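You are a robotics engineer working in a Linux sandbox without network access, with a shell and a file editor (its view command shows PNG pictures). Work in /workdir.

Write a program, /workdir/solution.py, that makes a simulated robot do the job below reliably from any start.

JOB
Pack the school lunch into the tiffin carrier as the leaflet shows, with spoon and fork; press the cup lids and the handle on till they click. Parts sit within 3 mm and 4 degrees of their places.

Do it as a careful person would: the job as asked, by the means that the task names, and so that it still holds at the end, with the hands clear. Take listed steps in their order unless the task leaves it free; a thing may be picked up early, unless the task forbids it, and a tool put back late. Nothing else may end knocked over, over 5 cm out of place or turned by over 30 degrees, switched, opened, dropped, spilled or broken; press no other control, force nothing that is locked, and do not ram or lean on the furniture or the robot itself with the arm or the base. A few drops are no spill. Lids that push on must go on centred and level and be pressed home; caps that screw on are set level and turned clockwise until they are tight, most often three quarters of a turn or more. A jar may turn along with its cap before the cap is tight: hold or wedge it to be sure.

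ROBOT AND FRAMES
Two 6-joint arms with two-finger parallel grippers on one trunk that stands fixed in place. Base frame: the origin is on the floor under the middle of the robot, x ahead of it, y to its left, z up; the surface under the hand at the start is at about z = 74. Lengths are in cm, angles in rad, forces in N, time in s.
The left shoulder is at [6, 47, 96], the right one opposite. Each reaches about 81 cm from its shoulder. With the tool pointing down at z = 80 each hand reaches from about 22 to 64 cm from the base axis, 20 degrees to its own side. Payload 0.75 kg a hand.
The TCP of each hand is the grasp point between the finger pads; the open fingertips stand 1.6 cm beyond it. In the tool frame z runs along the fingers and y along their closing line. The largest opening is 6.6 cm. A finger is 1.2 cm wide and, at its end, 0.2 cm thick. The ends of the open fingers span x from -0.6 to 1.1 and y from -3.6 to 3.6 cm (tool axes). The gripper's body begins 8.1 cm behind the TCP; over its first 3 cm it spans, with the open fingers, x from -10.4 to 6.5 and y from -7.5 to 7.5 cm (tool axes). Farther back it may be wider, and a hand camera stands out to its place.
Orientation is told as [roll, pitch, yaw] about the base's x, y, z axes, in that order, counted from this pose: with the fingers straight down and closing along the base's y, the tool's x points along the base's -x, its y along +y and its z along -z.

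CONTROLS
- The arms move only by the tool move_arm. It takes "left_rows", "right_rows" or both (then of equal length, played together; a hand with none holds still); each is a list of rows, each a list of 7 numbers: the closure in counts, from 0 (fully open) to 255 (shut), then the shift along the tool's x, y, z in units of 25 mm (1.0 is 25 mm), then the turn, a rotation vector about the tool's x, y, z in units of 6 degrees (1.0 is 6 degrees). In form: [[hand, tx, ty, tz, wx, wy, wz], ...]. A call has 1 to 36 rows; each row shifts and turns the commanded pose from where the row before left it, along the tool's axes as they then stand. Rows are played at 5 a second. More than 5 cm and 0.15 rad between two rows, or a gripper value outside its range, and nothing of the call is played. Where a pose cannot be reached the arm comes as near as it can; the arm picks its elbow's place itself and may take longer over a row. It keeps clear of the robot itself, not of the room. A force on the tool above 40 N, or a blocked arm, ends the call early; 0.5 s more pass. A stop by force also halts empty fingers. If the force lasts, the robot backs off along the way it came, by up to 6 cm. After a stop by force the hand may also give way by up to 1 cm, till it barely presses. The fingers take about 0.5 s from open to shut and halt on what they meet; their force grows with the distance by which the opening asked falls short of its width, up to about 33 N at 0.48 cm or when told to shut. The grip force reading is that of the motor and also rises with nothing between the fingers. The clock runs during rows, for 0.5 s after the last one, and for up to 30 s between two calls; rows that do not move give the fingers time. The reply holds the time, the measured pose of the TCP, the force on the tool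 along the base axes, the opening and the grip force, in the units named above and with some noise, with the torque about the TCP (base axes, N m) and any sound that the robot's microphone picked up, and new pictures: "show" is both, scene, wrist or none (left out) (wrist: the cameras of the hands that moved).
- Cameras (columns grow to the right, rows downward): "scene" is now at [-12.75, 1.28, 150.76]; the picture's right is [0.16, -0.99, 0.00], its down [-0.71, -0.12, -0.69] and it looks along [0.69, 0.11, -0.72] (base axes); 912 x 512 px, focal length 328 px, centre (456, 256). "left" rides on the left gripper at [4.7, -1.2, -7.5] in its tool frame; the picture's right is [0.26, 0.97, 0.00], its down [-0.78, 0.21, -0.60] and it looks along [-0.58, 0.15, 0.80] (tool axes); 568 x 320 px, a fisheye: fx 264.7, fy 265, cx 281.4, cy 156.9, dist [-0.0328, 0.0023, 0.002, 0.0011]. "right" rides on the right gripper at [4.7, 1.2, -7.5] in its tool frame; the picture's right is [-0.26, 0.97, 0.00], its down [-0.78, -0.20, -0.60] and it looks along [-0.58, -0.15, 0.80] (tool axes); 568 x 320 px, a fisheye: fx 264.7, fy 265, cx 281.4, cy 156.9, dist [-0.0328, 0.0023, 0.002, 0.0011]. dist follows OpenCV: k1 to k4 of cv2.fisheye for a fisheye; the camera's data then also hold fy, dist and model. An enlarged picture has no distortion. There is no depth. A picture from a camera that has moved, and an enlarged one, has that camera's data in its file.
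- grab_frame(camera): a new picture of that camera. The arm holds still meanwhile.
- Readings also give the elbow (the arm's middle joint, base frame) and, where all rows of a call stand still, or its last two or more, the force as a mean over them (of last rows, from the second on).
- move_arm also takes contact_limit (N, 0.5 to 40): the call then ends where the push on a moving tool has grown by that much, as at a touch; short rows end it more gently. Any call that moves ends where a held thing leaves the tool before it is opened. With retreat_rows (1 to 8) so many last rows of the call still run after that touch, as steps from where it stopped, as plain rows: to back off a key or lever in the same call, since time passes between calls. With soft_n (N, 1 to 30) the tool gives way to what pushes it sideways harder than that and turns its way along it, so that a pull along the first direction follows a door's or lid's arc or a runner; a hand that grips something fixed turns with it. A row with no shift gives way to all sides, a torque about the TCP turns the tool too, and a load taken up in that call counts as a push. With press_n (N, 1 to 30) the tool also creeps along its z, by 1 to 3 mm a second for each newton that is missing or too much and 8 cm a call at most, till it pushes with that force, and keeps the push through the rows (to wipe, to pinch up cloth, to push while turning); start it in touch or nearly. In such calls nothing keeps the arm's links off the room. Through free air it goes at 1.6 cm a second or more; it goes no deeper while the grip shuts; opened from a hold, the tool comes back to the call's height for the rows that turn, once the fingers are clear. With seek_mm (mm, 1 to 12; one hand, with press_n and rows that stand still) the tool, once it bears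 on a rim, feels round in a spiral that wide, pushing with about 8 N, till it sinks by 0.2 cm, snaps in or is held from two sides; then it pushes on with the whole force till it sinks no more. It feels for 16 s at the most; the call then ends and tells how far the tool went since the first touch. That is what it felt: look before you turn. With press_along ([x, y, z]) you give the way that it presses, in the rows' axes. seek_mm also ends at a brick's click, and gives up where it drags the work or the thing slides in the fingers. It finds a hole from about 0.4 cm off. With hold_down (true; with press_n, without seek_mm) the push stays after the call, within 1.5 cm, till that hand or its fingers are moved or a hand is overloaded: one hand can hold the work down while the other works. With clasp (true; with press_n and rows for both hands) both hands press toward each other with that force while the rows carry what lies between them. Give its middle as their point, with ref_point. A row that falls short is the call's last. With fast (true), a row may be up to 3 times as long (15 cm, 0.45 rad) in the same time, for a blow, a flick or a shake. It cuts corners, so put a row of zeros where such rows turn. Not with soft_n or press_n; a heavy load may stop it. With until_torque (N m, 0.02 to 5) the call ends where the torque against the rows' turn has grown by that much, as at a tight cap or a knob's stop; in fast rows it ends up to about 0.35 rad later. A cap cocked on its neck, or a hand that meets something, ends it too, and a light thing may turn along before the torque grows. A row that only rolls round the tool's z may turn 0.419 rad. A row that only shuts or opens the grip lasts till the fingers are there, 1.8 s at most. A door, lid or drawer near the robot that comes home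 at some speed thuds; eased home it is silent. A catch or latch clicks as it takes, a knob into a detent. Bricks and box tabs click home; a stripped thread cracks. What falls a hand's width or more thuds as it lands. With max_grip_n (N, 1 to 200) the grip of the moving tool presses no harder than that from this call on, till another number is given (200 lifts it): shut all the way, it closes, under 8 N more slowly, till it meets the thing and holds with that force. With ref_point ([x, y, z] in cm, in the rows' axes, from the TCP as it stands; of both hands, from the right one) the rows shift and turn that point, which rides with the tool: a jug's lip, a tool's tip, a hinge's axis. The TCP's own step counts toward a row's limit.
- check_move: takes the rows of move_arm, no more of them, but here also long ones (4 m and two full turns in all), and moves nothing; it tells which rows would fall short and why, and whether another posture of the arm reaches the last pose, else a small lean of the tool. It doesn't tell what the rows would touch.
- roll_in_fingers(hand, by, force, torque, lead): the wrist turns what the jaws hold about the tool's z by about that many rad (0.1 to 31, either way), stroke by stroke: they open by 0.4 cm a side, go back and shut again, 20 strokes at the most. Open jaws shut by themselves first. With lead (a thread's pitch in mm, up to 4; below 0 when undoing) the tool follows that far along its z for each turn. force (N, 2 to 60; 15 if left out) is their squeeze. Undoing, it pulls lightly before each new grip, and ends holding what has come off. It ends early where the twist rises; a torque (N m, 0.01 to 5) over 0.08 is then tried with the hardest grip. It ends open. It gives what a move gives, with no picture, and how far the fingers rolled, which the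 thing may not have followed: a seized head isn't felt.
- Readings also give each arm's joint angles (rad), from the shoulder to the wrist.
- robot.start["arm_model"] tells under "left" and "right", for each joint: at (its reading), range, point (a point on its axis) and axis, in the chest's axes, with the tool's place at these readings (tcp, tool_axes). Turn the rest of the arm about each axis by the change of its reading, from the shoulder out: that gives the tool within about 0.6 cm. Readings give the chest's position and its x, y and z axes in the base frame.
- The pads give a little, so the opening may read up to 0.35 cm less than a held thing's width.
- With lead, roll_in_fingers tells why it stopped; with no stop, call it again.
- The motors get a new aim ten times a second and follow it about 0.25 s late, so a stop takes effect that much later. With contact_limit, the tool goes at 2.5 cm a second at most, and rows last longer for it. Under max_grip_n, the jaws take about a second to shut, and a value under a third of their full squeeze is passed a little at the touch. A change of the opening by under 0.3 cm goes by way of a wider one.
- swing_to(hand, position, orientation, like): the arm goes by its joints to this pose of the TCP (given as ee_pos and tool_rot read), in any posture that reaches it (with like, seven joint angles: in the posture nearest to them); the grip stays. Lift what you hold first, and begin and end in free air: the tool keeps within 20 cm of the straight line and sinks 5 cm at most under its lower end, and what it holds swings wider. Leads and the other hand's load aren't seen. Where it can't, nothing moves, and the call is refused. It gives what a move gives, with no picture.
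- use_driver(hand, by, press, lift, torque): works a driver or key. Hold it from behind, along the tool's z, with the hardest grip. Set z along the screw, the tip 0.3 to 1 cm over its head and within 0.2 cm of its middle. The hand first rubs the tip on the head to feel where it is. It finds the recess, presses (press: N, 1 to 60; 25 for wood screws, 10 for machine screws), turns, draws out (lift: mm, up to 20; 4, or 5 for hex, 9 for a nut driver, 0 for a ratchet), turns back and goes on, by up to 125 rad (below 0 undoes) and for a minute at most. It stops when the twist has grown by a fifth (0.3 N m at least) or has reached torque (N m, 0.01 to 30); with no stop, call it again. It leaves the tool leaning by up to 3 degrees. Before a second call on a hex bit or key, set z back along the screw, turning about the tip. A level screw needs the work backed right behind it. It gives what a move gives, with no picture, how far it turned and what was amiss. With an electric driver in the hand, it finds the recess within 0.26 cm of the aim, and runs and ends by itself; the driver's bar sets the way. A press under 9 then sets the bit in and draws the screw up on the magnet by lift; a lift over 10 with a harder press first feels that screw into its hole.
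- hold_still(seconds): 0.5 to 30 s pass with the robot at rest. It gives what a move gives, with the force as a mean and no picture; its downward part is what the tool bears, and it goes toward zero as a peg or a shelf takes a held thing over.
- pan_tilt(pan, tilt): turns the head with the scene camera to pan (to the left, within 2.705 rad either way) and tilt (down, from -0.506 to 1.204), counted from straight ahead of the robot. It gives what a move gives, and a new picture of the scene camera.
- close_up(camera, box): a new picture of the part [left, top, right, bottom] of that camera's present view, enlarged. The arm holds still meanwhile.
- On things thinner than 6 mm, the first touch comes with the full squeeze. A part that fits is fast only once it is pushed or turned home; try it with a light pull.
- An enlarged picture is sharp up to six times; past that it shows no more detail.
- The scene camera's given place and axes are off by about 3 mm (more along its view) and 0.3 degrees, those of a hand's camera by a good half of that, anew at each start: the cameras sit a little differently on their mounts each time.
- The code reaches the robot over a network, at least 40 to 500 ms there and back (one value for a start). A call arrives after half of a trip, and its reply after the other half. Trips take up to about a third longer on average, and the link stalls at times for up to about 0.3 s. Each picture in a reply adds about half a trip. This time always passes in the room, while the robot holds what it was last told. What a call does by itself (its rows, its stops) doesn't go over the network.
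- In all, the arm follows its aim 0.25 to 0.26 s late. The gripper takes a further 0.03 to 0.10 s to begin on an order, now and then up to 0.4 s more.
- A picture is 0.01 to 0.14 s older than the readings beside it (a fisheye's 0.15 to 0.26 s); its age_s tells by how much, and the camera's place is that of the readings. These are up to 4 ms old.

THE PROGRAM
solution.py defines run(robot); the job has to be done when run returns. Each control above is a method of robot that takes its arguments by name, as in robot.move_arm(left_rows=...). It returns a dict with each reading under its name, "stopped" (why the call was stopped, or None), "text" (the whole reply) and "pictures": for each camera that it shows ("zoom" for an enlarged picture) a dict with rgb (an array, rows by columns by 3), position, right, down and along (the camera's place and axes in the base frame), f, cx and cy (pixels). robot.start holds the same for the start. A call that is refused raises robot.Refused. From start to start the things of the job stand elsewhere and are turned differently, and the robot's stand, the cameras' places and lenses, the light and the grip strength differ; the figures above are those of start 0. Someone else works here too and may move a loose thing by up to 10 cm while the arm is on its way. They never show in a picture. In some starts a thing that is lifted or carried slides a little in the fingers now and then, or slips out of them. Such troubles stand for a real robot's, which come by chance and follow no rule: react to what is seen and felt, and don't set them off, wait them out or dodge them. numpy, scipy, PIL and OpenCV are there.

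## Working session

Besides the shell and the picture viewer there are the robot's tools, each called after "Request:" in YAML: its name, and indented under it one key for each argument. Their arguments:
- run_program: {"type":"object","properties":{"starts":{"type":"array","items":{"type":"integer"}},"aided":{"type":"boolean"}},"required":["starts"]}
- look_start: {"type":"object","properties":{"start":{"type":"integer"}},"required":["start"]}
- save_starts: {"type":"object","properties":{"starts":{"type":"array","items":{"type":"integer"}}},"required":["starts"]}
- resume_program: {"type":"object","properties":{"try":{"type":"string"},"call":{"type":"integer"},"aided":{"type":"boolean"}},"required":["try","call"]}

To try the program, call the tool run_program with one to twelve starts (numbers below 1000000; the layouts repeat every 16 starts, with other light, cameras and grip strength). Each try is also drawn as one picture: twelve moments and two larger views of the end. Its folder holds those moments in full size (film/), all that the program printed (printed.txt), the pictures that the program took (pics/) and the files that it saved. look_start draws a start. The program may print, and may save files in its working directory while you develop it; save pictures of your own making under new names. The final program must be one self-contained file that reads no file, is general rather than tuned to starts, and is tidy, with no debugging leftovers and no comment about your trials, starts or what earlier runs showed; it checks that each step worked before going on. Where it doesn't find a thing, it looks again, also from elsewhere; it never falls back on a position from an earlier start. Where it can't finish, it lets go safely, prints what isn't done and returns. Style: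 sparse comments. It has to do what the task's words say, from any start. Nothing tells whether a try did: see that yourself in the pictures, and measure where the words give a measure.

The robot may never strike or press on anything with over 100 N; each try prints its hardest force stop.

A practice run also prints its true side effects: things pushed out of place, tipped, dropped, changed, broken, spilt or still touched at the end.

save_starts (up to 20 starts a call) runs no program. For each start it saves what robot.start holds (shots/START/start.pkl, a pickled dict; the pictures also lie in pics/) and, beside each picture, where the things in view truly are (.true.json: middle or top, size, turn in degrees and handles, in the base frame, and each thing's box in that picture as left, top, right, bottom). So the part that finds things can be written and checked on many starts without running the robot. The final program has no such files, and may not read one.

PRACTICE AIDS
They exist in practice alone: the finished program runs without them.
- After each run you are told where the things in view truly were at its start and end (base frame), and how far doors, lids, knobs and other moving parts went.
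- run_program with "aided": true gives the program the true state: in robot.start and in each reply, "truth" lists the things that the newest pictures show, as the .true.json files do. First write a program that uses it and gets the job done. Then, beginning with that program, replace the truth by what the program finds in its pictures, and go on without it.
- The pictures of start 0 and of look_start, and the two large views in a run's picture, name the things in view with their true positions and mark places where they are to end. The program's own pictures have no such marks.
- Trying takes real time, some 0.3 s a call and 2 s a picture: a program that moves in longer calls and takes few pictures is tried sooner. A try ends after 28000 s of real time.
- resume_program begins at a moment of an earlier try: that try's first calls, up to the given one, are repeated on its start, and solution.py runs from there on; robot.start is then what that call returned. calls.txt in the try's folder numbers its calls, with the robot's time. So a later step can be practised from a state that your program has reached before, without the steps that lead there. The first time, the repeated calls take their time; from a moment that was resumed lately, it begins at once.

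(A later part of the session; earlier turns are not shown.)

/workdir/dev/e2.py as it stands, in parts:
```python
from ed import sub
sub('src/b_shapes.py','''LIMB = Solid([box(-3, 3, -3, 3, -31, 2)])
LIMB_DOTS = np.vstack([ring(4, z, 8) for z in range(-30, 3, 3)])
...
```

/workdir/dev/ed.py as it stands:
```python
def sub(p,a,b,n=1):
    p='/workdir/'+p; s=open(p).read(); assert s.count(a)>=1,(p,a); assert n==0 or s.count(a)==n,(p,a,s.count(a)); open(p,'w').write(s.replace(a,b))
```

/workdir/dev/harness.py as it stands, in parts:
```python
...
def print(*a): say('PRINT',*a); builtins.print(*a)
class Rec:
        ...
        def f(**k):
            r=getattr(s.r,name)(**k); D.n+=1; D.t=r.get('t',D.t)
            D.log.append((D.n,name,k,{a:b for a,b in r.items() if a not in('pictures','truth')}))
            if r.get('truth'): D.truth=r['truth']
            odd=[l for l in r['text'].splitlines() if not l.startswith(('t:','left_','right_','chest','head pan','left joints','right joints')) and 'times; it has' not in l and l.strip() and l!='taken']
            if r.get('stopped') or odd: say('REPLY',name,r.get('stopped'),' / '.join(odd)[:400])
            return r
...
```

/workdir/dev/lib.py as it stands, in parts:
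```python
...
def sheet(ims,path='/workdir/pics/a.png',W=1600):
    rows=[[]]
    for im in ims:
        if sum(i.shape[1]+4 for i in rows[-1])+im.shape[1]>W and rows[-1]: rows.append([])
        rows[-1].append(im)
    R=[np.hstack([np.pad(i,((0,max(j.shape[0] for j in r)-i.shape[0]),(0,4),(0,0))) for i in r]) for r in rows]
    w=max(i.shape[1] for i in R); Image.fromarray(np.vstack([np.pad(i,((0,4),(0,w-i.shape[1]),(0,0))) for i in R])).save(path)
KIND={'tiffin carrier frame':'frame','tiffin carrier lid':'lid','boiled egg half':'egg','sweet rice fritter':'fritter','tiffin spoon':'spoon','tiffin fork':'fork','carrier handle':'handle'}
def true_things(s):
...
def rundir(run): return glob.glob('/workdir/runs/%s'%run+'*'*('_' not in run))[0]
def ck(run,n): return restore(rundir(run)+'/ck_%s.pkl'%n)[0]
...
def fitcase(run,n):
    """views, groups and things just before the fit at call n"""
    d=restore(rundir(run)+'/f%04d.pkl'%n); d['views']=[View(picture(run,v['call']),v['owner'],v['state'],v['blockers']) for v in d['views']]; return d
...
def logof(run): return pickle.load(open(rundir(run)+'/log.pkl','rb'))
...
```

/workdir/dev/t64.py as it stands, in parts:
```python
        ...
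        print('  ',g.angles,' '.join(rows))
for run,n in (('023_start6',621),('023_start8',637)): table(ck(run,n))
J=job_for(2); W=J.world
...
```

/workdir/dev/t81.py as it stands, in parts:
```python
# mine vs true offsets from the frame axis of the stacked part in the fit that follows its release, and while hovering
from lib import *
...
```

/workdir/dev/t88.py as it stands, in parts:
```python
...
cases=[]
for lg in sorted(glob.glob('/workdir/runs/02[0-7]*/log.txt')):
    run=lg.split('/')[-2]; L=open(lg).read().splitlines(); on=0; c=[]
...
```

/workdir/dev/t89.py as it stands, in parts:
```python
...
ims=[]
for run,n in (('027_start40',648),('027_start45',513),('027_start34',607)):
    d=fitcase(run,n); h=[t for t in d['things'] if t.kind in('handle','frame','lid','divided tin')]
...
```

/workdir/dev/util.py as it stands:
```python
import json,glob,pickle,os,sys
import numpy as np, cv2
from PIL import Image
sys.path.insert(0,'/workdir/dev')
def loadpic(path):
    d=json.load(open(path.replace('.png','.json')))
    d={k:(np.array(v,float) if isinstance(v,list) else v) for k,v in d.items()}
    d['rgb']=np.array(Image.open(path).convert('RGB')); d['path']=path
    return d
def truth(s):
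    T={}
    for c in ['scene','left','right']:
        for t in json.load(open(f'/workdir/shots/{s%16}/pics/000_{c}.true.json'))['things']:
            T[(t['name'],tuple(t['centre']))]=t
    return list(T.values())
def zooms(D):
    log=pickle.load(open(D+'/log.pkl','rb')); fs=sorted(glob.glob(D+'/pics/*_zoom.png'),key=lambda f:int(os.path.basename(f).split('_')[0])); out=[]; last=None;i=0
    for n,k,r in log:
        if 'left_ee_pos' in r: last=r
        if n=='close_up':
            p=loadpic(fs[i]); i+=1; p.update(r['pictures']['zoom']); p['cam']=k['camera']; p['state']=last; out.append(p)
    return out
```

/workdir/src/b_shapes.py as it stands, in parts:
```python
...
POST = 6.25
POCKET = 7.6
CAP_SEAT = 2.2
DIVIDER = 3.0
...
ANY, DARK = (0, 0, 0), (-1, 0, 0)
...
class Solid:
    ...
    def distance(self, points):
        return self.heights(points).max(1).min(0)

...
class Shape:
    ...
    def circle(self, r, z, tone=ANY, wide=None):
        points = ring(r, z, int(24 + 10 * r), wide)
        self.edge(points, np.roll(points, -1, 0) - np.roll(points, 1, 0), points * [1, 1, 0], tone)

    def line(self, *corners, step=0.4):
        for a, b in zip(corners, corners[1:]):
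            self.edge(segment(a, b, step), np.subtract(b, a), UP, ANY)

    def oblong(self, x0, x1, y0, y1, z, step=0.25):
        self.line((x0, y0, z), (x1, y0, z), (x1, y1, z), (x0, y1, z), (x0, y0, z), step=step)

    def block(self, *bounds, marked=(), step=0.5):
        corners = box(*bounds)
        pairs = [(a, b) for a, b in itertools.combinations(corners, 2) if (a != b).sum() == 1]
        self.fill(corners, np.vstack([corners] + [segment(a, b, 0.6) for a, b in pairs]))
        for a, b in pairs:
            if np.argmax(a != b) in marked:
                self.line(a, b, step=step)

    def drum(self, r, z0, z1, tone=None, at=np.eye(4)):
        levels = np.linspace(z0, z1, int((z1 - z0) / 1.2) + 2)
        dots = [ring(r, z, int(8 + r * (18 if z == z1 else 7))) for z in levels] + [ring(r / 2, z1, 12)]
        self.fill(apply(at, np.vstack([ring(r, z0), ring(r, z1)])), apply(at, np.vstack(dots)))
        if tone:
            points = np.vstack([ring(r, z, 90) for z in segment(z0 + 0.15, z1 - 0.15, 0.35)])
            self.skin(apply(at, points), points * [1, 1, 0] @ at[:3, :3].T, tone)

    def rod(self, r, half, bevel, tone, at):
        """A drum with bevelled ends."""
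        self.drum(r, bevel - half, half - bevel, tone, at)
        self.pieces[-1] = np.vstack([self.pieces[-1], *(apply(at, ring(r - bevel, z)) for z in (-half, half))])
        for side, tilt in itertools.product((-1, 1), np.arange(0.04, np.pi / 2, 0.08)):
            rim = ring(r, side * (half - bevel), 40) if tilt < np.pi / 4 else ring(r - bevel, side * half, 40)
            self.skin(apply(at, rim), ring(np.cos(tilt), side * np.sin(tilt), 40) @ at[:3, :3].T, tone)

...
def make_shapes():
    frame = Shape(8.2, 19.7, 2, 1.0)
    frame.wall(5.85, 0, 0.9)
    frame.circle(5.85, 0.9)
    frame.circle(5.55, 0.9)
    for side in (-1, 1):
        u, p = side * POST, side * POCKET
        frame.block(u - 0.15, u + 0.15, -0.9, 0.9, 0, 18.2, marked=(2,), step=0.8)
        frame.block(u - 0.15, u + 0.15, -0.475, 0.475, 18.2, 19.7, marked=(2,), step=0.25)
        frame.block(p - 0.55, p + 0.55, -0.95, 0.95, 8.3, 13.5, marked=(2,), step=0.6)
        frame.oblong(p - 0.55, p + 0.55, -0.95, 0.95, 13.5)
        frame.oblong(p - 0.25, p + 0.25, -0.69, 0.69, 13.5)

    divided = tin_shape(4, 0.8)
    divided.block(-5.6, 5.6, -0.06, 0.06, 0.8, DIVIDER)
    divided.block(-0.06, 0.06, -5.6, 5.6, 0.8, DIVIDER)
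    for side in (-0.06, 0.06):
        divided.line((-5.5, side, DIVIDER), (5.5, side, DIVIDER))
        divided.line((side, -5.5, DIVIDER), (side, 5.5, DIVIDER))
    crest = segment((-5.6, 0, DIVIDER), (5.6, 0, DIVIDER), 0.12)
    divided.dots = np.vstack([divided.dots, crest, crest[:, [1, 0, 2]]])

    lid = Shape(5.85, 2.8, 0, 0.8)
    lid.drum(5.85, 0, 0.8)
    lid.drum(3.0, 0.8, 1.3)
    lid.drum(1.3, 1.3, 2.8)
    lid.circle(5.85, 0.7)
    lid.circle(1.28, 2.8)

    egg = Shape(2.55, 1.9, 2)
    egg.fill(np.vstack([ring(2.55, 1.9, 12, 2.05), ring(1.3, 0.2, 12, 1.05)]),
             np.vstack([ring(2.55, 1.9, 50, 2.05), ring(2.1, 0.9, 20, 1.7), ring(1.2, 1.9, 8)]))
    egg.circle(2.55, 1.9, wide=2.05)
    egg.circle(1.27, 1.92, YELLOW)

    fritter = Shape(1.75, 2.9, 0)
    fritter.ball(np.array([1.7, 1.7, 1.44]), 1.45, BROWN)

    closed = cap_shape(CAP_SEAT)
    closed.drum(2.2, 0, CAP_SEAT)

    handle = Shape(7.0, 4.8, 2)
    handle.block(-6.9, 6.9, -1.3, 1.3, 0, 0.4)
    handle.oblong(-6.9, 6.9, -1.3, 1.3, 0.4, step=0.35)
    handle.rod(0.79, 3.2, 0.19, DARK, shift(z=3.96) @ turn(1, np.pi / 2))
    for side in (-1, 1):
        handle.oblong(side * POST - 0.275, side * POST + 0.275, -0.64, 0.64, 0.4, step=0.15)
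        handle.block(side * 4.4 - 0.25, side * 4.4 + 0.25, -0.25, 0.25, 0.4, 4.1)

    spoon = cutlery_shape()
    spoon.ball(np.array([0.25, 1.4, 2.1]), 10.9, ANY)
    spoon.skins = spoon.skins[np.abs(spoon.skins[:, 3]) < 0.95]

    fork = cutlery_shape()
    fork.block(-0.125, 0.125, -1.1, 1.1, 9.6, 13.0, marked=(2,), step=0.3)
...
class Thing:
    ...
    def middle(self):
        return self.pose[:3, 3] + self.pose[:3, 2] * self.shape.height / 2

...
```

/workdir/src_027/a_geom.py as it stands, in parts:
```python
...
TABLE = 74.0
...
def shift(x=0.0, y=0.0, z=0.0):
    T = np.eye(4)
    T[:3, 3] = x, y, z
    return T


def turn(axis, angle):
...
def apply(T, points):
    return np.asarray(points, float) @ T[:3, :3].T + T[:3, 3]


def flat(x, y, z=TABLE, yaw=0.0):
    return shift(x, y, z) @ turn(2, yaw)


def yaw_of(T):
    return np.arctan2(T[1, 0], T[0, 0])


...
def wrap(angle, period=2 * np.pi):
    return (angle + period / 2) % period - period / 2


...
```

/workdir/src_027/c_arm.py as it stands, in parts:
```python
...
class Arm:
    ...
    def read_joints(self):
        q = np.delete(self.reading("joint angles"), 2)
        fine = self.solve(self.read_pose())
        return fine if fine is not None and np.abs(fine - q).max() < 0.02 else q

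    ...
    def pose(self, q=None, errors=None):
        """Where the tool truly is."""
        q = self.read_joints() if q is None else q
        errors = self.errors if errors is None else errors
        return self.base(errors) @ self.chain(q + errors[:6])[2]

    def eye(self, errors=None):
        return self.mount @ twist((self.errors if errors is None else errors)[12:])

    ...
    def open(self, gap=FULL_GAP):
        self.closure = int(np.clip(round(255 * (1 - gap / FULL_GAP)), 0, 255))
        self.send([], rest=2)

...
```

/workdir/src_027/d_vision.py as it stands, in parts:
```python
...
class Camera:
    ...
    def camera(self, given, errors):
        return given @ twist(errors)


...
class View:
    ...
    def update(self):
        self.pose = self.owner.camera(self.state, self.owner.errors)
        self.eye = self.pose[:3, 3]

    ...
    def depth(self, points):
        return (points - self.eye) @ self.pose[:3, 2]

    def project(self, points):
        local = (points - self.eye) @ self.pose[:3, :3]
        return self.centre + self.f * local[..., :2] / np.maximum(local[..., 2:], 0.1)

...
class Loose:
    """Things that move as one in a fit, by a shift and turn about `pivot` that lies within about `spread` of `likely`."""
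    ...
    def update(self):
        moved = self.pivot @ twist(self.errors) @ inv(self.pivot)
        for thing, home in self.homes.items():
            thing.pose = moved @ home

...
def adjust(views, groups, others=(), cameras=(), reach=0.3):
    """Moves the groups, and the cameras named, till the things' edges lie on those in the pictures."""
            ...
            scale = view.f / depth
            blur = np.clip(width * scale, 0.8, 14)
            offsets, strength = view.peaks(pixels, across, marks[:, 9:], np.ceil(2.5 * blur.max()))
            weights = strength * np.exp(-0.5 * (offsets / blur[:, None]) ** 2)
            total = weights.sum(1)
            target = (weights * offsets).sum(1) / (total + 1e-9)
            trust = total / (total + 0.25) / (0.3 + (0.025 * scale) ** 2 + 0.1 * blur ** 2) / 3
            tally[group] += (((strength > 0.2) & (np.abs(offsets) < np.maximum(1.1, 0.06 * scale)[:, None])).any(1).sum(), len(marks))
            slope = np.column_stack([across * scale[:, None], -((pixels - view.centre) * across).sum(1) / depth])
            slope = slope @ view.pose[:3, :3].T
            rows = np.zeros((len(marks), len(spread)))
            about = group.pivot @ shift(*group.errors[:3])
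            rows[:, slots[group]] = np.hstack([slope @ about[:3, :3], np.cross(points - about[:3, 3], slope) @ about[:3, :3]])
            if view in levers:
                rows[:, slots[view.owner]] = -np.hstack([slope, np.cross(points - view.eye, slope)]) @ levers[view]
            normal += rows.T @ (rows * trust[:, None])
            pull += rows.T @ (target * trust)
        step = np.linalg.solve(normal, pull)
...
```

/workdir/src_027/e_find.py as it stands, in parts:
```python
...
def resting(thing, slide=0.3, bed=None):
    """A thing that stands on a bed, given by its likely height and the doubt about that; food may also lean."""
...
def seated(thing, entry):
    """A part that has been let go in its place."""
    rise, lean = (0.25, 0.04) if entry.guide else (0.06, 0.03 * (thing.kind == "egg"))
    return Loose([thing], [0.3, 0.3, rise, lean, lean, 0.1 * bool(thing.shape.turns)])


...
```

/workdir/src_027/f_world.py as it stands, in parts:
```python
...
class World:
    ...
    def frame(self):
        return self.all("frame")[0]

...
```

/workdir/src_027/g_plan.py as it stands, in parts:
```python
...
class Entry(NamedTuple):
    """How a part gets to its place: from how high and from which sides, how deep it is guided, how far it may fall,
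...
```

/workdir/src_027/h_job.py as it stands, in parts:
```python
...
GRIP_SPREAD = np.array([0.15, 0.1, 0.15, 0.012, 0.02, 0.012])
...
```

View /workdir/pics/a.png

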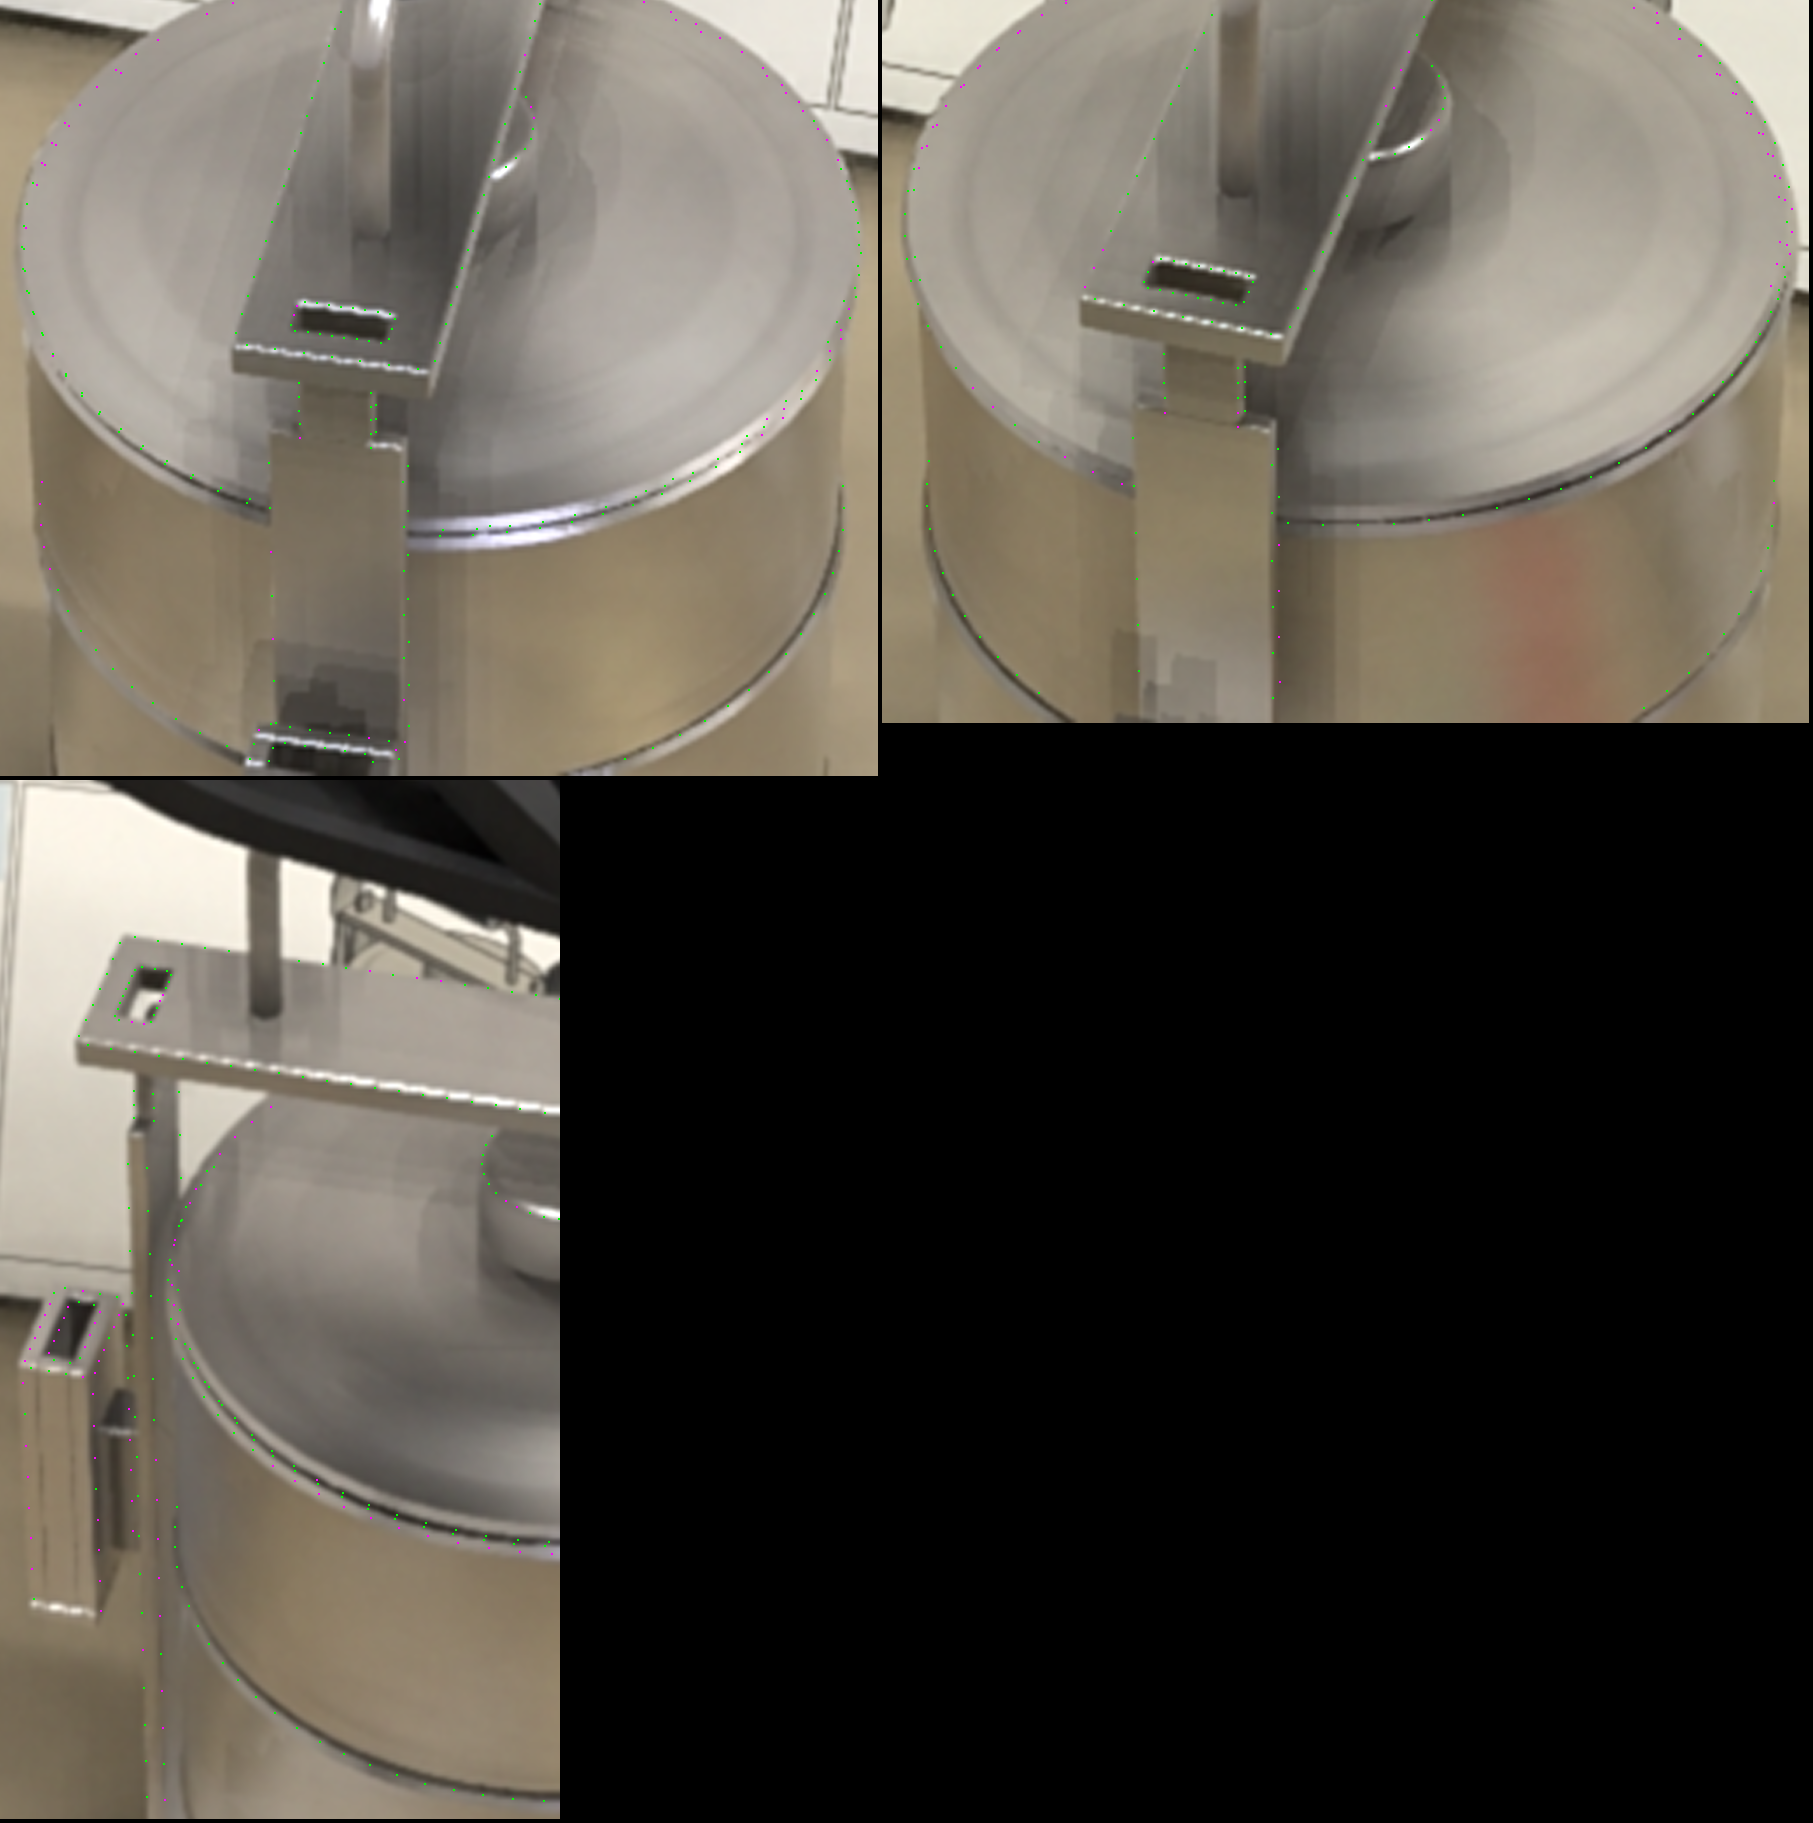

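```bash
cd /workdir/dev; export OMP_NUM_THREADS=1 OPENBLAS_NUM_THREADS=1; cat > t90.py <<'E'
from lib import *
# unrolled cylinder r=5.85 about the true lid axis (frame estimate + true offset), and the near post's outer face
ims=[]
for run in ('027_start40','027_start45','025_start5','023_start8','027_start34','027_start38'):
    L=open(rundir(run)+'/log.txt').read().splitlines()
    i=max(k for k,l in enumerate(L) if 'PLACED lid True' in l); n=[int(l.split()[0]) for l in L[:i] if ' fit ' in l][-1]
    d=fitcase(run,n); adjust(d['views'],d['groups'],d['things'],[d['views'][0].owner],.5)
    T={t['name']:t for t in d['truth']}; fr=[t for t in d['things'] if t.kind=='frame'][0]; lid=[t for t in d['things'] if t.kind=='lid'][0]
    off=np.subtract(T['tiffin carrier lid']['centre'],T['tiffin carrier frame']['centre'])[:2]
    print(run,n,'true off',off,'mine',(lid.pose-fr.pose)[:3,3])
    v=d['views'][1]; c=np.r_[fr.pose[:2,3]+off,TABLE]; a0=np.arctan2(*(v.eye-c)[1::-1]); rgb=np.clip(cv2.cvtColor(v.hsv,cv2.COLOR_HSV2RGB),0,1)
    A,Z=np.meshgrid(a0+np.linspace(-np.pi/2,3*np.pi/2,720),np.linspace(17,15,160))
    P=np.dstack([5.85*np.cos(A),5.85*np.sin(A),Z])+c; im=cv2.remap(rgb,v.project(P).astype(np.float32),None,cv2.INTER_CUBIC)
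    for z in (15.4,16.0,16.3): im[int((17-z)/2*159),::12]=(1,0,0)
    s=-1 if (inv(fr.pose)@np.r_[v.eye,1])[0]<0 else 1
    Vv,Z=np.meshgrid(np.linspace(-1.4,1.4,150),np.linspace(20.3,17.3,160)); P=apply(fr.pose,np.dstack([Vv*0+s*6.4,Vv,Z]))
    im2=cv2.remap(rgb,v.project(P).astype(np.float32),None,cv2.INTER_CUBIC)
    for z in (18.2,19.7): im2[int((20.3-z)/3*159),::8]=(1,0,0)
    Vv,Z=np.meshgrid(np.linspace(-1.4,1.4,150),np.linspace(15,12,160)); P=apply(fr.pose,np.dstack([Vv*0+s*8.15,Vv,Z]))
    im3=cv2.remap(rgb,v.project(P).astype(np.float32),None,cv2.INTER_CUBIC); im3[80,::8]=(1,0,0)
    ims.append(cv2.resize(np.uint8(np.clip(np.hstack([im,im2,im3]),0,1)*255),None,fx=1.5,fy=1.5))
sheet(ims,W=1600)
E
python3 t90.py
```

```text
027_start40 624 true off [ 0.1 -0.1] mine [ 0.23 -0.06 15.44]
027_start45 492 true off [0.2 0. ] mine [ 0.12 -0.   15.57]
025_start5 543 true off [ 0.1 -0.1] mine [ 0.12 -0.1  15.53]
023_start8 564 true off [ 0.  -0.1] mine [ 0.03 -0.06 15.5 ]
027_start34 584 true off [0.2 0. ] mine [ 0.24  0.03 15.53]
027_start38 466 true off [ 0.1 -0.2] mine [ 0.17 -0.1  15.45]
```

View /workdir/pics/a.png

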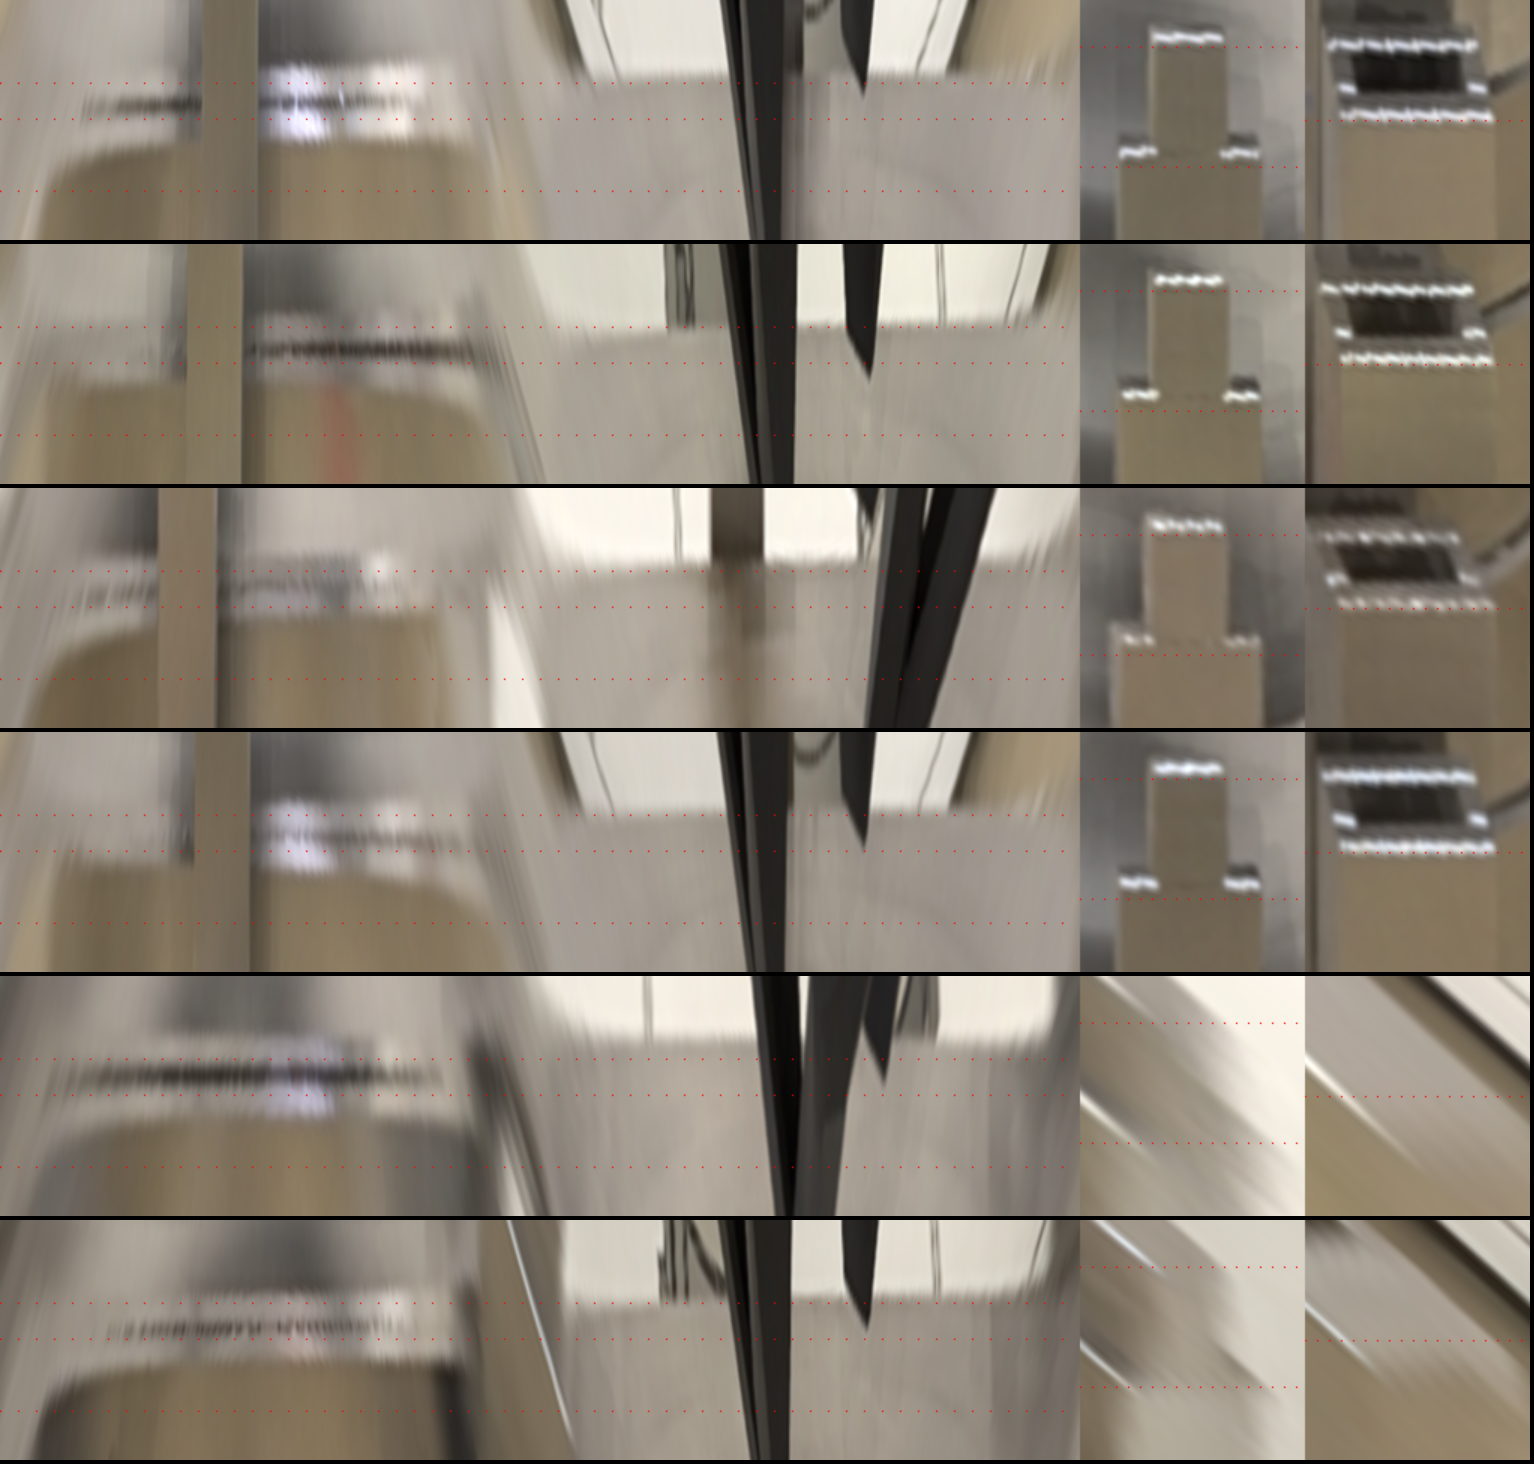

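```bash
cd /workdir/dev; export OMP_NUM_THREADS=1 OPENBLAS_NUM_THREADS=1; cat > /tmp/e1.py <<'E'
from ed import sub
sub('src/b_shapes.py','''        frame.block(u - 0.15, u + 0.15, -0.9, 0.9, 0, 18.2, marked=(2,), step=0.8)
        frame.block(u - 0.15, u + 0.15, -0.475, 0.475, 18.2, 19.7, marked=(2,), step=0.25)
''','''        frame.block(u - 0.15, u + 0.15, -0.9, 0.9, 0, SHOULDER, marked=(2,), step=0.8)
        frame.block(u - 0.15, u + 0.15, -0.475, 0.475, SHOULDER, 19.7, marked=(2,), step=0.25)
        for face, (y0, y1, z) in itertools.product((u - 0.15, u + 0.15), ((-0.9, -0.5, SHOULDER), (0.5, 0.9, SHOULDER), (-0.45, 0.45, 19.7))):
            frame.line((face, y0, z), (face, y1, z), step=0.12)
''')
sub('src/b_shapes.py','POCKET = 7.6\n','SHOULDER = 18.3\nPOCKET = 7.6\n')
sub('src/b_shapes.py','''    lid.drum(5.85, 0, 0.8)
    lid.drum(3.0, 0.8, 1.3)
    lid.drum(1.3, 1.3, 2.8)
    lid.circle(5.85, 0.7)
''','''    lid.drum(5.85, 0, 0.9)
    lid.drum(3.0, 0.9, 1.3)
    lid.drum(1.3, 1.3, 2.8)
    lid.circle(5.85, 0.6)
    lid.circle(5.84, 0.9)
''')
sub('src/d_vision.py','''            slope = np.column_stack([across * scale[:, None], -((pixels - view.centre) * across).sum(1) / depth])
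''','''            # From afar, a thing's size in the picture is too unsure a sign of its distance.
            spots = pixels if depth.min() < 60 else pixels.mean(0)
            slope = np.column_stack([across * scale[:, None], -((spots - view.centre) * across).sum(1) / depth])
''')
E
PYTHONPATH=. python3 /tmp/e1.py; cat > t91.py <<'E'
from lib import *
# replay the chain of fits of the held handle, from the pick on
runs=sys.argv[1:] or '020_start5 020_start8 023_start8 025_start5 027_start40 027_start45 022_start2 022_start3 023_start6 023_start9 025_start2 027_start34 027_start35 027_start38'.split()
res={}
for run in runs:
    L=open(rundir(run)+'/log.txt').read().splitlines(); log=logof(run)
    ip=[k for k,l in enumerate(L) if 'PUT handle' in l and '92.2' in l][0]; it=max(k for k in range(ip) if 'TAKE left handle' in L[k])
    ns=[]; 
    for l in L[it:]:
        if 'PLACED' in l or 'PRINT' in l: break
        if ' fit ' in l and int(l.split()[0]) not in ns: ns.append(int(l.split()[0]))
    J=ck(run,max(int(f.split('_')[-1][:-4]) for f in glob.glob(rundir(run)+'/ck_*') if int(f.split('_')[-1][:-4])<=ns[0])); arm=J.left
    nput=int(L[ip].split()[0]); nopen=[int(l.split()[0]) for l in L[ip:] if 'lower True' in l][0]
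    nshut=[int(l.split()[0]) for l in L[it:] if ' shut ' in l][0]
    def at(n):
        J.link.now=[e[3] for e in log if e[0]<=n and 'left_ee_pos' in e[3]][-1]
    for mode in ('frame','lid'):
        arm.nudge=np.eye(4); grip=None; P={}; line=[]; travelled=False
        for n in ns[:8]:
            d=fitcase(run,n); V=d['views']; th={t.kind:t for t in d['things']}; h,fr,lid=th['handle'],th['frame'],th['lid']
            if n>nput and not travelled: arm.nudge=np.eye(4); travelled=True
            if n>nshut and grip is None: at(nshut); grip=inv(arm.pose())@P['handle']; grip[1,3]=0
            for k,T in P.items(): th[k].pose=T
            at(n); V[0].state=arm.camera(arm.read_joints(),arm.errors); V[0].update()
            held=grip is not None and n<=nopen
            if held: h.pose=arm.pose()@grip
            if n>nopen: h.pose=flat(*fr.pose[:2,3],TABLE+18.3,yaw_of(h.pose))
            G=[Loose([h],GRIP_SPREAD,arm.pose()) if held else seated(h,Entry(2.8,(),1.5)) if n>nopen else resting(h)]
            if n>nput: G+=[Loose([fr],[.12,.12,0,0,0,.018],riders=[lid])]+[Loose([lid],[.12,.12,0,0,0,0])]*(mode=='lid')
            if n==ns[0]: G+=[resting(t) for t in d['things'] if t.kind in('tray','stand')]
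            before=V[0].pose; adjust(V,G,d['things'],[V[0].owner],.4); arm.nudge=V[0].pose@inv(before)@arm.nudge
            if held: grip=inv(arm.pose())@h.pose
            P={k:th[k].pose for k in('handle','frame','lid')}
            T={t['name']:t for t in d['truth']}; H=T.get('carrier handle'); F=T.get('tiffin carrier frame')
            if n>nput and H and F:
                y=yaw_of(fr.pose)+wrap(np.radians(F['yaw'])-yaw_of(fr.pose),np.pi); Q=inv(flat(*F['centre'][:2],TABLE,y))
                e=apply(inv(fr.pose),h.middle())-apply(Q,H['centre']); line.append('%s%s'%('S'*(n>nopen),e))
                res.setdefault((mode,'x' if abs(np.cos(y))>.7 else 'y',n>nopen),[]).append(e)
        print(run,mode,*line,flush=True)
for k,v in sorted(res.items()): print(k,np.mean(v,0),np.std(v,0))
E
time python3 t91.py
```

```text
020_start5 frame [ 0.01 -0.02  0.14] [0.06 0.04 0.15] [0.02 0.05 0.16] S[0.01 0.01 0.14]
020_start5 lid [0.09 0.02 0.07] [0.2  0.11 0.03] [0.19 0.13 0.01] S[ 0.18  0.09 -0.01]Traceback (most recent call last):
  File "/workdir/dev/t91.py", line 7, in <module>
    ip=[k for k,l in enumerate(L) if 'PUT handle' in l and '92.2' in l][0]; it=max(k for k in range(ip) if 'TAKE left handle' in L[k])
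       ~~~~~~~~~~~~~~~~~~~~~~~~~~~~~~~~~~~~~~~~~~~~~~~~~~~~~~~~~~~~~~~~^^^
IndexError: list index out of range

real	0m7.887s
user	0m7.172s
sys	0m0.597s
```

```bash
cd /workdir/dev; export OMP_NUM_THREADS=1 OPENBLAS_NUM_THREADS=1; sed -i "s/and '92.2' in l\]/and ' 92.' in l]/" t91.py; time python3 t91.py
```

```text
020_start5 frame [ 0.01 -0.02  0.14] [0.06 0.04 0.15] [0.02 0.05 0.16] S[0.01 0.01 0.14]
020_start5 lid [0.09 0.02 0.07] [0.2  0.11 0.03] [0.19 0.13 0.01] S[ 0.18  0.09 -0.01]
020_start8 frame [ 0.12 -0.03  0.1 ] [ 0.25 -0.07 -0.07] [ 0.18 -0.01  0.09] S[0.07 0.04 0.02]
020_start8 lid [ 0.09 -0.01  0.04] [ 0.   -0.01 -0.26] [0.08 0.02 0.01] S[ 0.12  0.04 -0.03]
023_start8 frame [0.03 0.   0.14] [ 0.12 -0.01  0.13] [0.08 0.02 0.17] S[0.05 0.03 0.08]
023_start8 lid [0.   0.02 0.07] [0.11 0.03 0.03] [0.07 0.04 0.09] S[ 0.14  0.04 -0.  ]
025_start5 frame [-0.05 -0.02  0.18] [-0.01 -0.    0.23] [-0.02  0.03  0.14] S[-0.03 -0.04  0.19]
025_start5 lid [0.02 0.02 0.11] [0.15 0.07 0.09] [ 0.18  0.14 -0.04] S[0.18 0.04 0.01]
027_start40 frame [0.04 0.02 0.15] [0.11 0.   0.09] [ 0.2  -0.05  0.09] [ 0.16 -0.01  0.14] [ 0.25 -0.03  0.12]
027_start40 lid [0.07 0.04 0.08] [ 0.14  0.03 -0.03] [ 0.18 -0.02 -0.01] [0.1  0.02 0.02] [ 0.19  0.01 -0.01]
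027_start45 frame [ 0.02 -0.02  0.17] [-0.03  0.01  0.22] [-0.   -0.05  0.17] S[0.08 0.02 0.09]
027_start45 lid [ 0.   -0.01  0.11] [0.   0.04 0.11] [ 0.06 -0.01  0.05] S[ 0.16  0.07 -0.01]
022_start2 frame [-0.03 -0.09  0.25] [ 0.02 -0.15  0.26] [-0.01 -0.02  0.15] S[ 0.03 -0.05  0.12]
022_start2 lid [-0.02 -0.12  0.27] [ 0.02 -0.15  0.26] [-0.02  0.02  0.11] S[ 0.02 -0.02  0.08]
022_start3 frame [-0.    0.03  0.08] [-0.01  0.01  0.08] [ 0.01 -0.02  0.05] S[0.01 0.02 0.07]
022_start3 lid [-0.    0.05  0.06] [-0.01  0.03  0.07] [ 0.01 -0.03  0.04] S[0.01 0.02 0.06]
023_start6 frame [ 0.07 -0.16  0.29] [ 0.05 -0.17  0.25] [ 0.07 -0.21  0.33] S[ 0.03 -0.09  0.18]
023_start6 lid [ 0.07 -0.13  0.27] [ 0.04 -0.16  0.24] [ 0.05 -0.16  0.29] S[0.   0.01 0.09]
023_start9 frame [ 0.02 -0.19  0.27] [-0.01 -0.09  0.24] [ 0.01 -0.15  0.21] S[ 0.05 -0.1   0.16]
023_start9 lid [-0.02 -0.06  0.17] [-0.05  0.05  0.13] [-0.04  0.03  0.06] S[-0.01  0.09  0.  ]
025_start2 frame [-0.   -0.15  0.34] [ 0.05 -0.17  0.32] [ 0.06 -0.25  0.34] S[ 0.07 -0.18  0.26]
025_start2 lid [-0.   -0.15  0.34] [ 0.03 -0.12  0.28] [-0.   -0.07  0.2 ] S[ 0.04 -0.05  0.1 ]
027_start34 frame [ 0.02 -0.1   0.27] [ 0.06 -0.17  0.29] [-0.01 -0.11  0.19] S[ 0.02 -0.07  0.16]
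027_start34 lid [ 0.03 -0.14  0.3 ] [ 0.06 -0.19  0.3 ] [-0.02 -0.04  0.12] S[0.   0.   0.08]
027_start35 frame [-0.04  0.04  0.07] [-0.05  0.04  0.11] [-0.04  0.07  0.09] S[-0.03  0.09  0.01]
027_start35 lid [-0.04  0.05  0.06] [-0.04  0.02  0.13] [-0.03  0.07  0.09] S[-0.03  0.09  0.01]
027_start38 frame [0.16 1.81 0.76] [0.44 1.95 0.73] [0.46 2.04 0.63] S[0.   0.01 0.07]
027_start38 lid [0.13 1.84 0.71] [0.27 1.99 0.67] [0.48 2.06 0.61] S[-0.01  0.02  0.04]
('frame', 'x', False) [ 0.08 -0.01  0.14] [0.09 0.03 0.06]
('frame', 'x', True) [0.04 0.01 0.1 ] [0.04 0.03 0.06]
('frame', 'y', False) [0.05 0.16 0.28] [0.13 0.68 0.19]
('frame', 'y', True) [ 0.02 -0.05  0.13] [0.03 0.08 0.07]
('lid', 'x', False) [0.1  0.03 0.03] [0.07 0.04 0.08]
('lid', 'x', True) [ 0.16  0.06 -0.01] [0.02 0.02 0.01]
('lid', 'y', False) [0.04 0.2  0.24] [0.11 0.67 0.18]
('lid', 'y', True) [0.   0.02 0.06] [0.02 0.05 0.03]
real	1m3.141s
user	1m1.160s
sys	0m2.448s
```

```bash
cd /workdir/dev; export OMP_NUM_THREADS=1 OPENBLAS_NUM_THREADS=1; cat > /tmp/e1.py <<'E'
from ed import sub
sub('src/b_shapes.py','''    handle.block(-6.9, 6.9, -1.3, 1.3, 0, 0.4)
    handle.oblong(-6.9, 6.9, -1.3, 1.3, 0.4, step=0.35)
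    handle.rod(0.79, 3.2, 0.19, DARK, shift(z=3.96) @ turn(1, np.pi / 2))
''','''    handle.block(-6.9, 6.9, -1.3, 1.3, 0, 0.48)
    handle.oblong(-6.9, 6.9, -1.3, 1.3, 0.48, step=0.35)
    handle.rod(0.79, 3.2, 0.19, DARK, shift(z=4.03) @ turn(1, np.pi / 2))
''')
sub('src/b_shapes.py',"-0.64, 0.64, 0.4, step=0.15)","-0.64, 0.64, 0.48, step=0.15)")
E
PYTHONPATH=. python3 /tmp/e1.py; sed -i 's/ 027_start38//' t91.py; time python3 t91.py; python3 t87.py
```

```text
020_start5 frame [ 0.01 -0.02  0.06] [0.05 0.04 0.08] [0.02 0.05 0.09] S[0.   0.01 0.07]
020_start5 lid [ 0.09  0.02 -0.01] [ 0.2   0.11 -0.04] [ 0.2   0.13 -0.06] S[ 0.17  0.08 -0.07]
020_start8 frame [ 0.12 -0.03  0.04] [ 0.26 -0.07 -0.13] [ 0.18 -0.01  0.01] S[ 0.06  0.04 -0.04]
020_start8 lid [ 0.09 -0.01 -0.03] [-0.02 -0.04 -0.23] [ 0.09  0.02 -0.06] S[ 0.12  0.04 -0.1 ]
023_start8 frame [ 0.03 -0.    0.07] [ 0.12 -0.01  0.06] [0.07 0.02 0.1 ] S[0.05 0.02 0.02]
023_start8 lid [-0.    0.02  0.  ] [ 0.11  0.02 -0.04] [0.07 0.04 0.02] S[ 0.14  0.05 -0.07]
025_start5 frame [-0.06 -0.02  0.11] [-0.01 -0.    0.16] [-0.02  0.03  0.06] S[-0.04 -0.04  0.12]
025_start5 lid [0.02 0.   0.04] [0.14 0.07 0.02] [ 0.18  0.13 -0.11] S[ 0.17  0.04 -0.06]
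027_start40 frame [0.05 0.02 0.08] [ 0.12 -0.    0.02] [ 0.2  -0.05  0.02] [ 0.16 -0.01  0.07] [ 0.25 -0.03  0.05]
027_start40 lid [0.07 0.04 0.01] [ 0.14  0.03 -0.09] [ 0.18 -0.02 -0.08] [ 0.1   0.02 -0.05] [ 0.2   0.   -0.08]
027_start45 frame [ 0.02 -0.01  0.1 ] [-0.03  0.01  0.15] [-0.   -0.05  0.1 ] S[0.07 0.01 0.02]
027_start45 lid [ 0.01 -0.01  0.04] [-0.    0.04  0.05] [ 0.07 -0.01 -0.02] S[ 0.15  0.07 -0.08]
022_start2 frame [-0.03 -0.09  0.18] [ 0.03 -0.16  0.18] [-0.01 -0.03  0.08] S[ 0.02 -0.04  0.04]
022_start2 lid [-0.02 -0.12  0.2 ] [ 0.03 -0.16  0.18] [-0.02  0.02  0.03] S[ 0.02 -0.01  0.  ]
022_start3 frame [0.   0.02 0.  ] [-0.01  0.    0.01] [ 0.02 -0.04 -0.03] S[ 0.01  0.02 -0.  ]
022_start3 lid [-0.    0.04 -0.02] [-0.01  0.03 -0.01] [ 0.01 -0.03 -0.04] S[ 0.01  0.02 -0.01]
023_start6 frame [ 0.08 -0.16  0.22] [ 0.05 -0.18  0.18] [ 0.07 -0.21  0.26] S[ 0.03 -0.11  0.11]
023_start6 lid [ 0.07 -0.14  0.2 ] [ 0.05 -0.16  0.17] [ 0.05 -0.16  0.21] S[0.   0.   0.02]
023_start9 frame [ 0.02 -0.19  0.2 ] [-0.   -0.1   0.17] [ 0.01 -0.16  0.14] S[ 0.05 -0.11  0.09]
023_start9 lid [-0.02 -0.06  0.1 ] [-0.05  0.05  0.05] [-0.04  0.02 -0.01] S[-0.01  0.09 -0.07]
025_start2 frame [-0.   -0.16  0.27] [ 0.05 -0.18  0.25] [ 0.06 -0.26  0.27] S[ 0.07 -0.18  0.18]
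025_start2 lid [-0.   -0.15  0.26] [ 0.03 -0.13  0.2 ] [-0.   -0.07  0.12] S[ 0.04 -0.04  0.02]
027_start34 frame [ 0.03 -0.11  0.19] [ 0.06 -0.18  0.22] [-0.01 -0.12  0.11] S[ 0.02 -0.07  0.09]
027_start34 lid [ 0.03 -0.15  0.22] [ 0.06 -0.19  0.23] [-0.02 -0.04  0.04] S[ 0.  0. -0.]
027_start35 frame [-0.04  0.05 -0.01] [-0.05  0.04  0.03] [-0.04  0.08  0.01] S[-0.03  0.08 -0.07]
027_start35 lid [-0.04  0.05 -0.01] [-0.04  0.    0.06] [-0.03  0.07  0.02] S[-0.03  0.08 -0.07]
('frame', 'x', False) [ 0.08 -0.01  0.07] [0.09 0.03 0.06]
('frame', 'x', True) [0.03 0.01 0.04] [0.04 0.03 0.05]
('frame', 'y', False) [ 0.01 -0.1   0.14] [0.04 0.09 0.1 ]
('frame', 'y', True) [ 0.03 -0.06  0.06] [0.03 0.08 0.07]
('lid', 'x', False) [ 0.1   0.03 -0.04] [0.07 0.05 0.06]
('lid', 'x', True) [ 0.15  0.05 -0.08] [0.02 0.02 0.01]
('lid', 'y', False) [ 0.   -0.06  0.1 ] [0.03 0.09 0.1 ]
('lid', 'y', True) [ 0.    0.02 -0.02] [0.02 0.04 0.03]
13
0 0 0.01 up 144 -0.013 0.009
0 0 0.01 side 366 -0.009 0.013
0 0 0.01 down 32 -0.020 0.033
0 0.01 0.35 up 58 -0.021 0.014
0 0.01 0.35 side 59 -0.016 0.014
0 0.35 0.7 up 136 -0.011 0.024
0 0.35 0.7 side 56 -0.019 0.017
0 0.35 0.7 down 18 0.000 0.023
0 0.7 0.9 up 95 -0.012 0.022
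0 0.7 0.9 side 58 0.038 0.036
0 0.7 0.9 down 48 0.030 0.031
0 0.9 1.01 up 20 -0.025 0.047
0 0.9 1.01 side 241 0.040 0.055
0 0.9 1.01 down 13 0.021 0.031
1 0 0.01 up 100 -0.027 0.030
1 0 0.01 down 220 -0.023 0.065
1 0.01 0.35 up 27 -0.039 0.012
1 0.01 0.35 down 43 -0.042 0.031
1 0.35 0.7 up 47 -0.034 0.010
1 0.35 0.7 side 12 -0.014 0.007
1 0.35 0.7 down 96 -0.036 0.014
1 0.7 0.9 up 36 -0.030 0.011
1 0.7 0.9 side 42 -0.023 0.011
1 0.7 0.9 down 66 -0.021 0.018
1 0.9 1.01 up 39 -0.015 0.011
1 0.9 1.01 side 272 -0.013 0.042
1 0.9 1.01 down 60 -0.009 0.029
real	0m38.173s
user	0m39.281s
sys	0m1.435s
```

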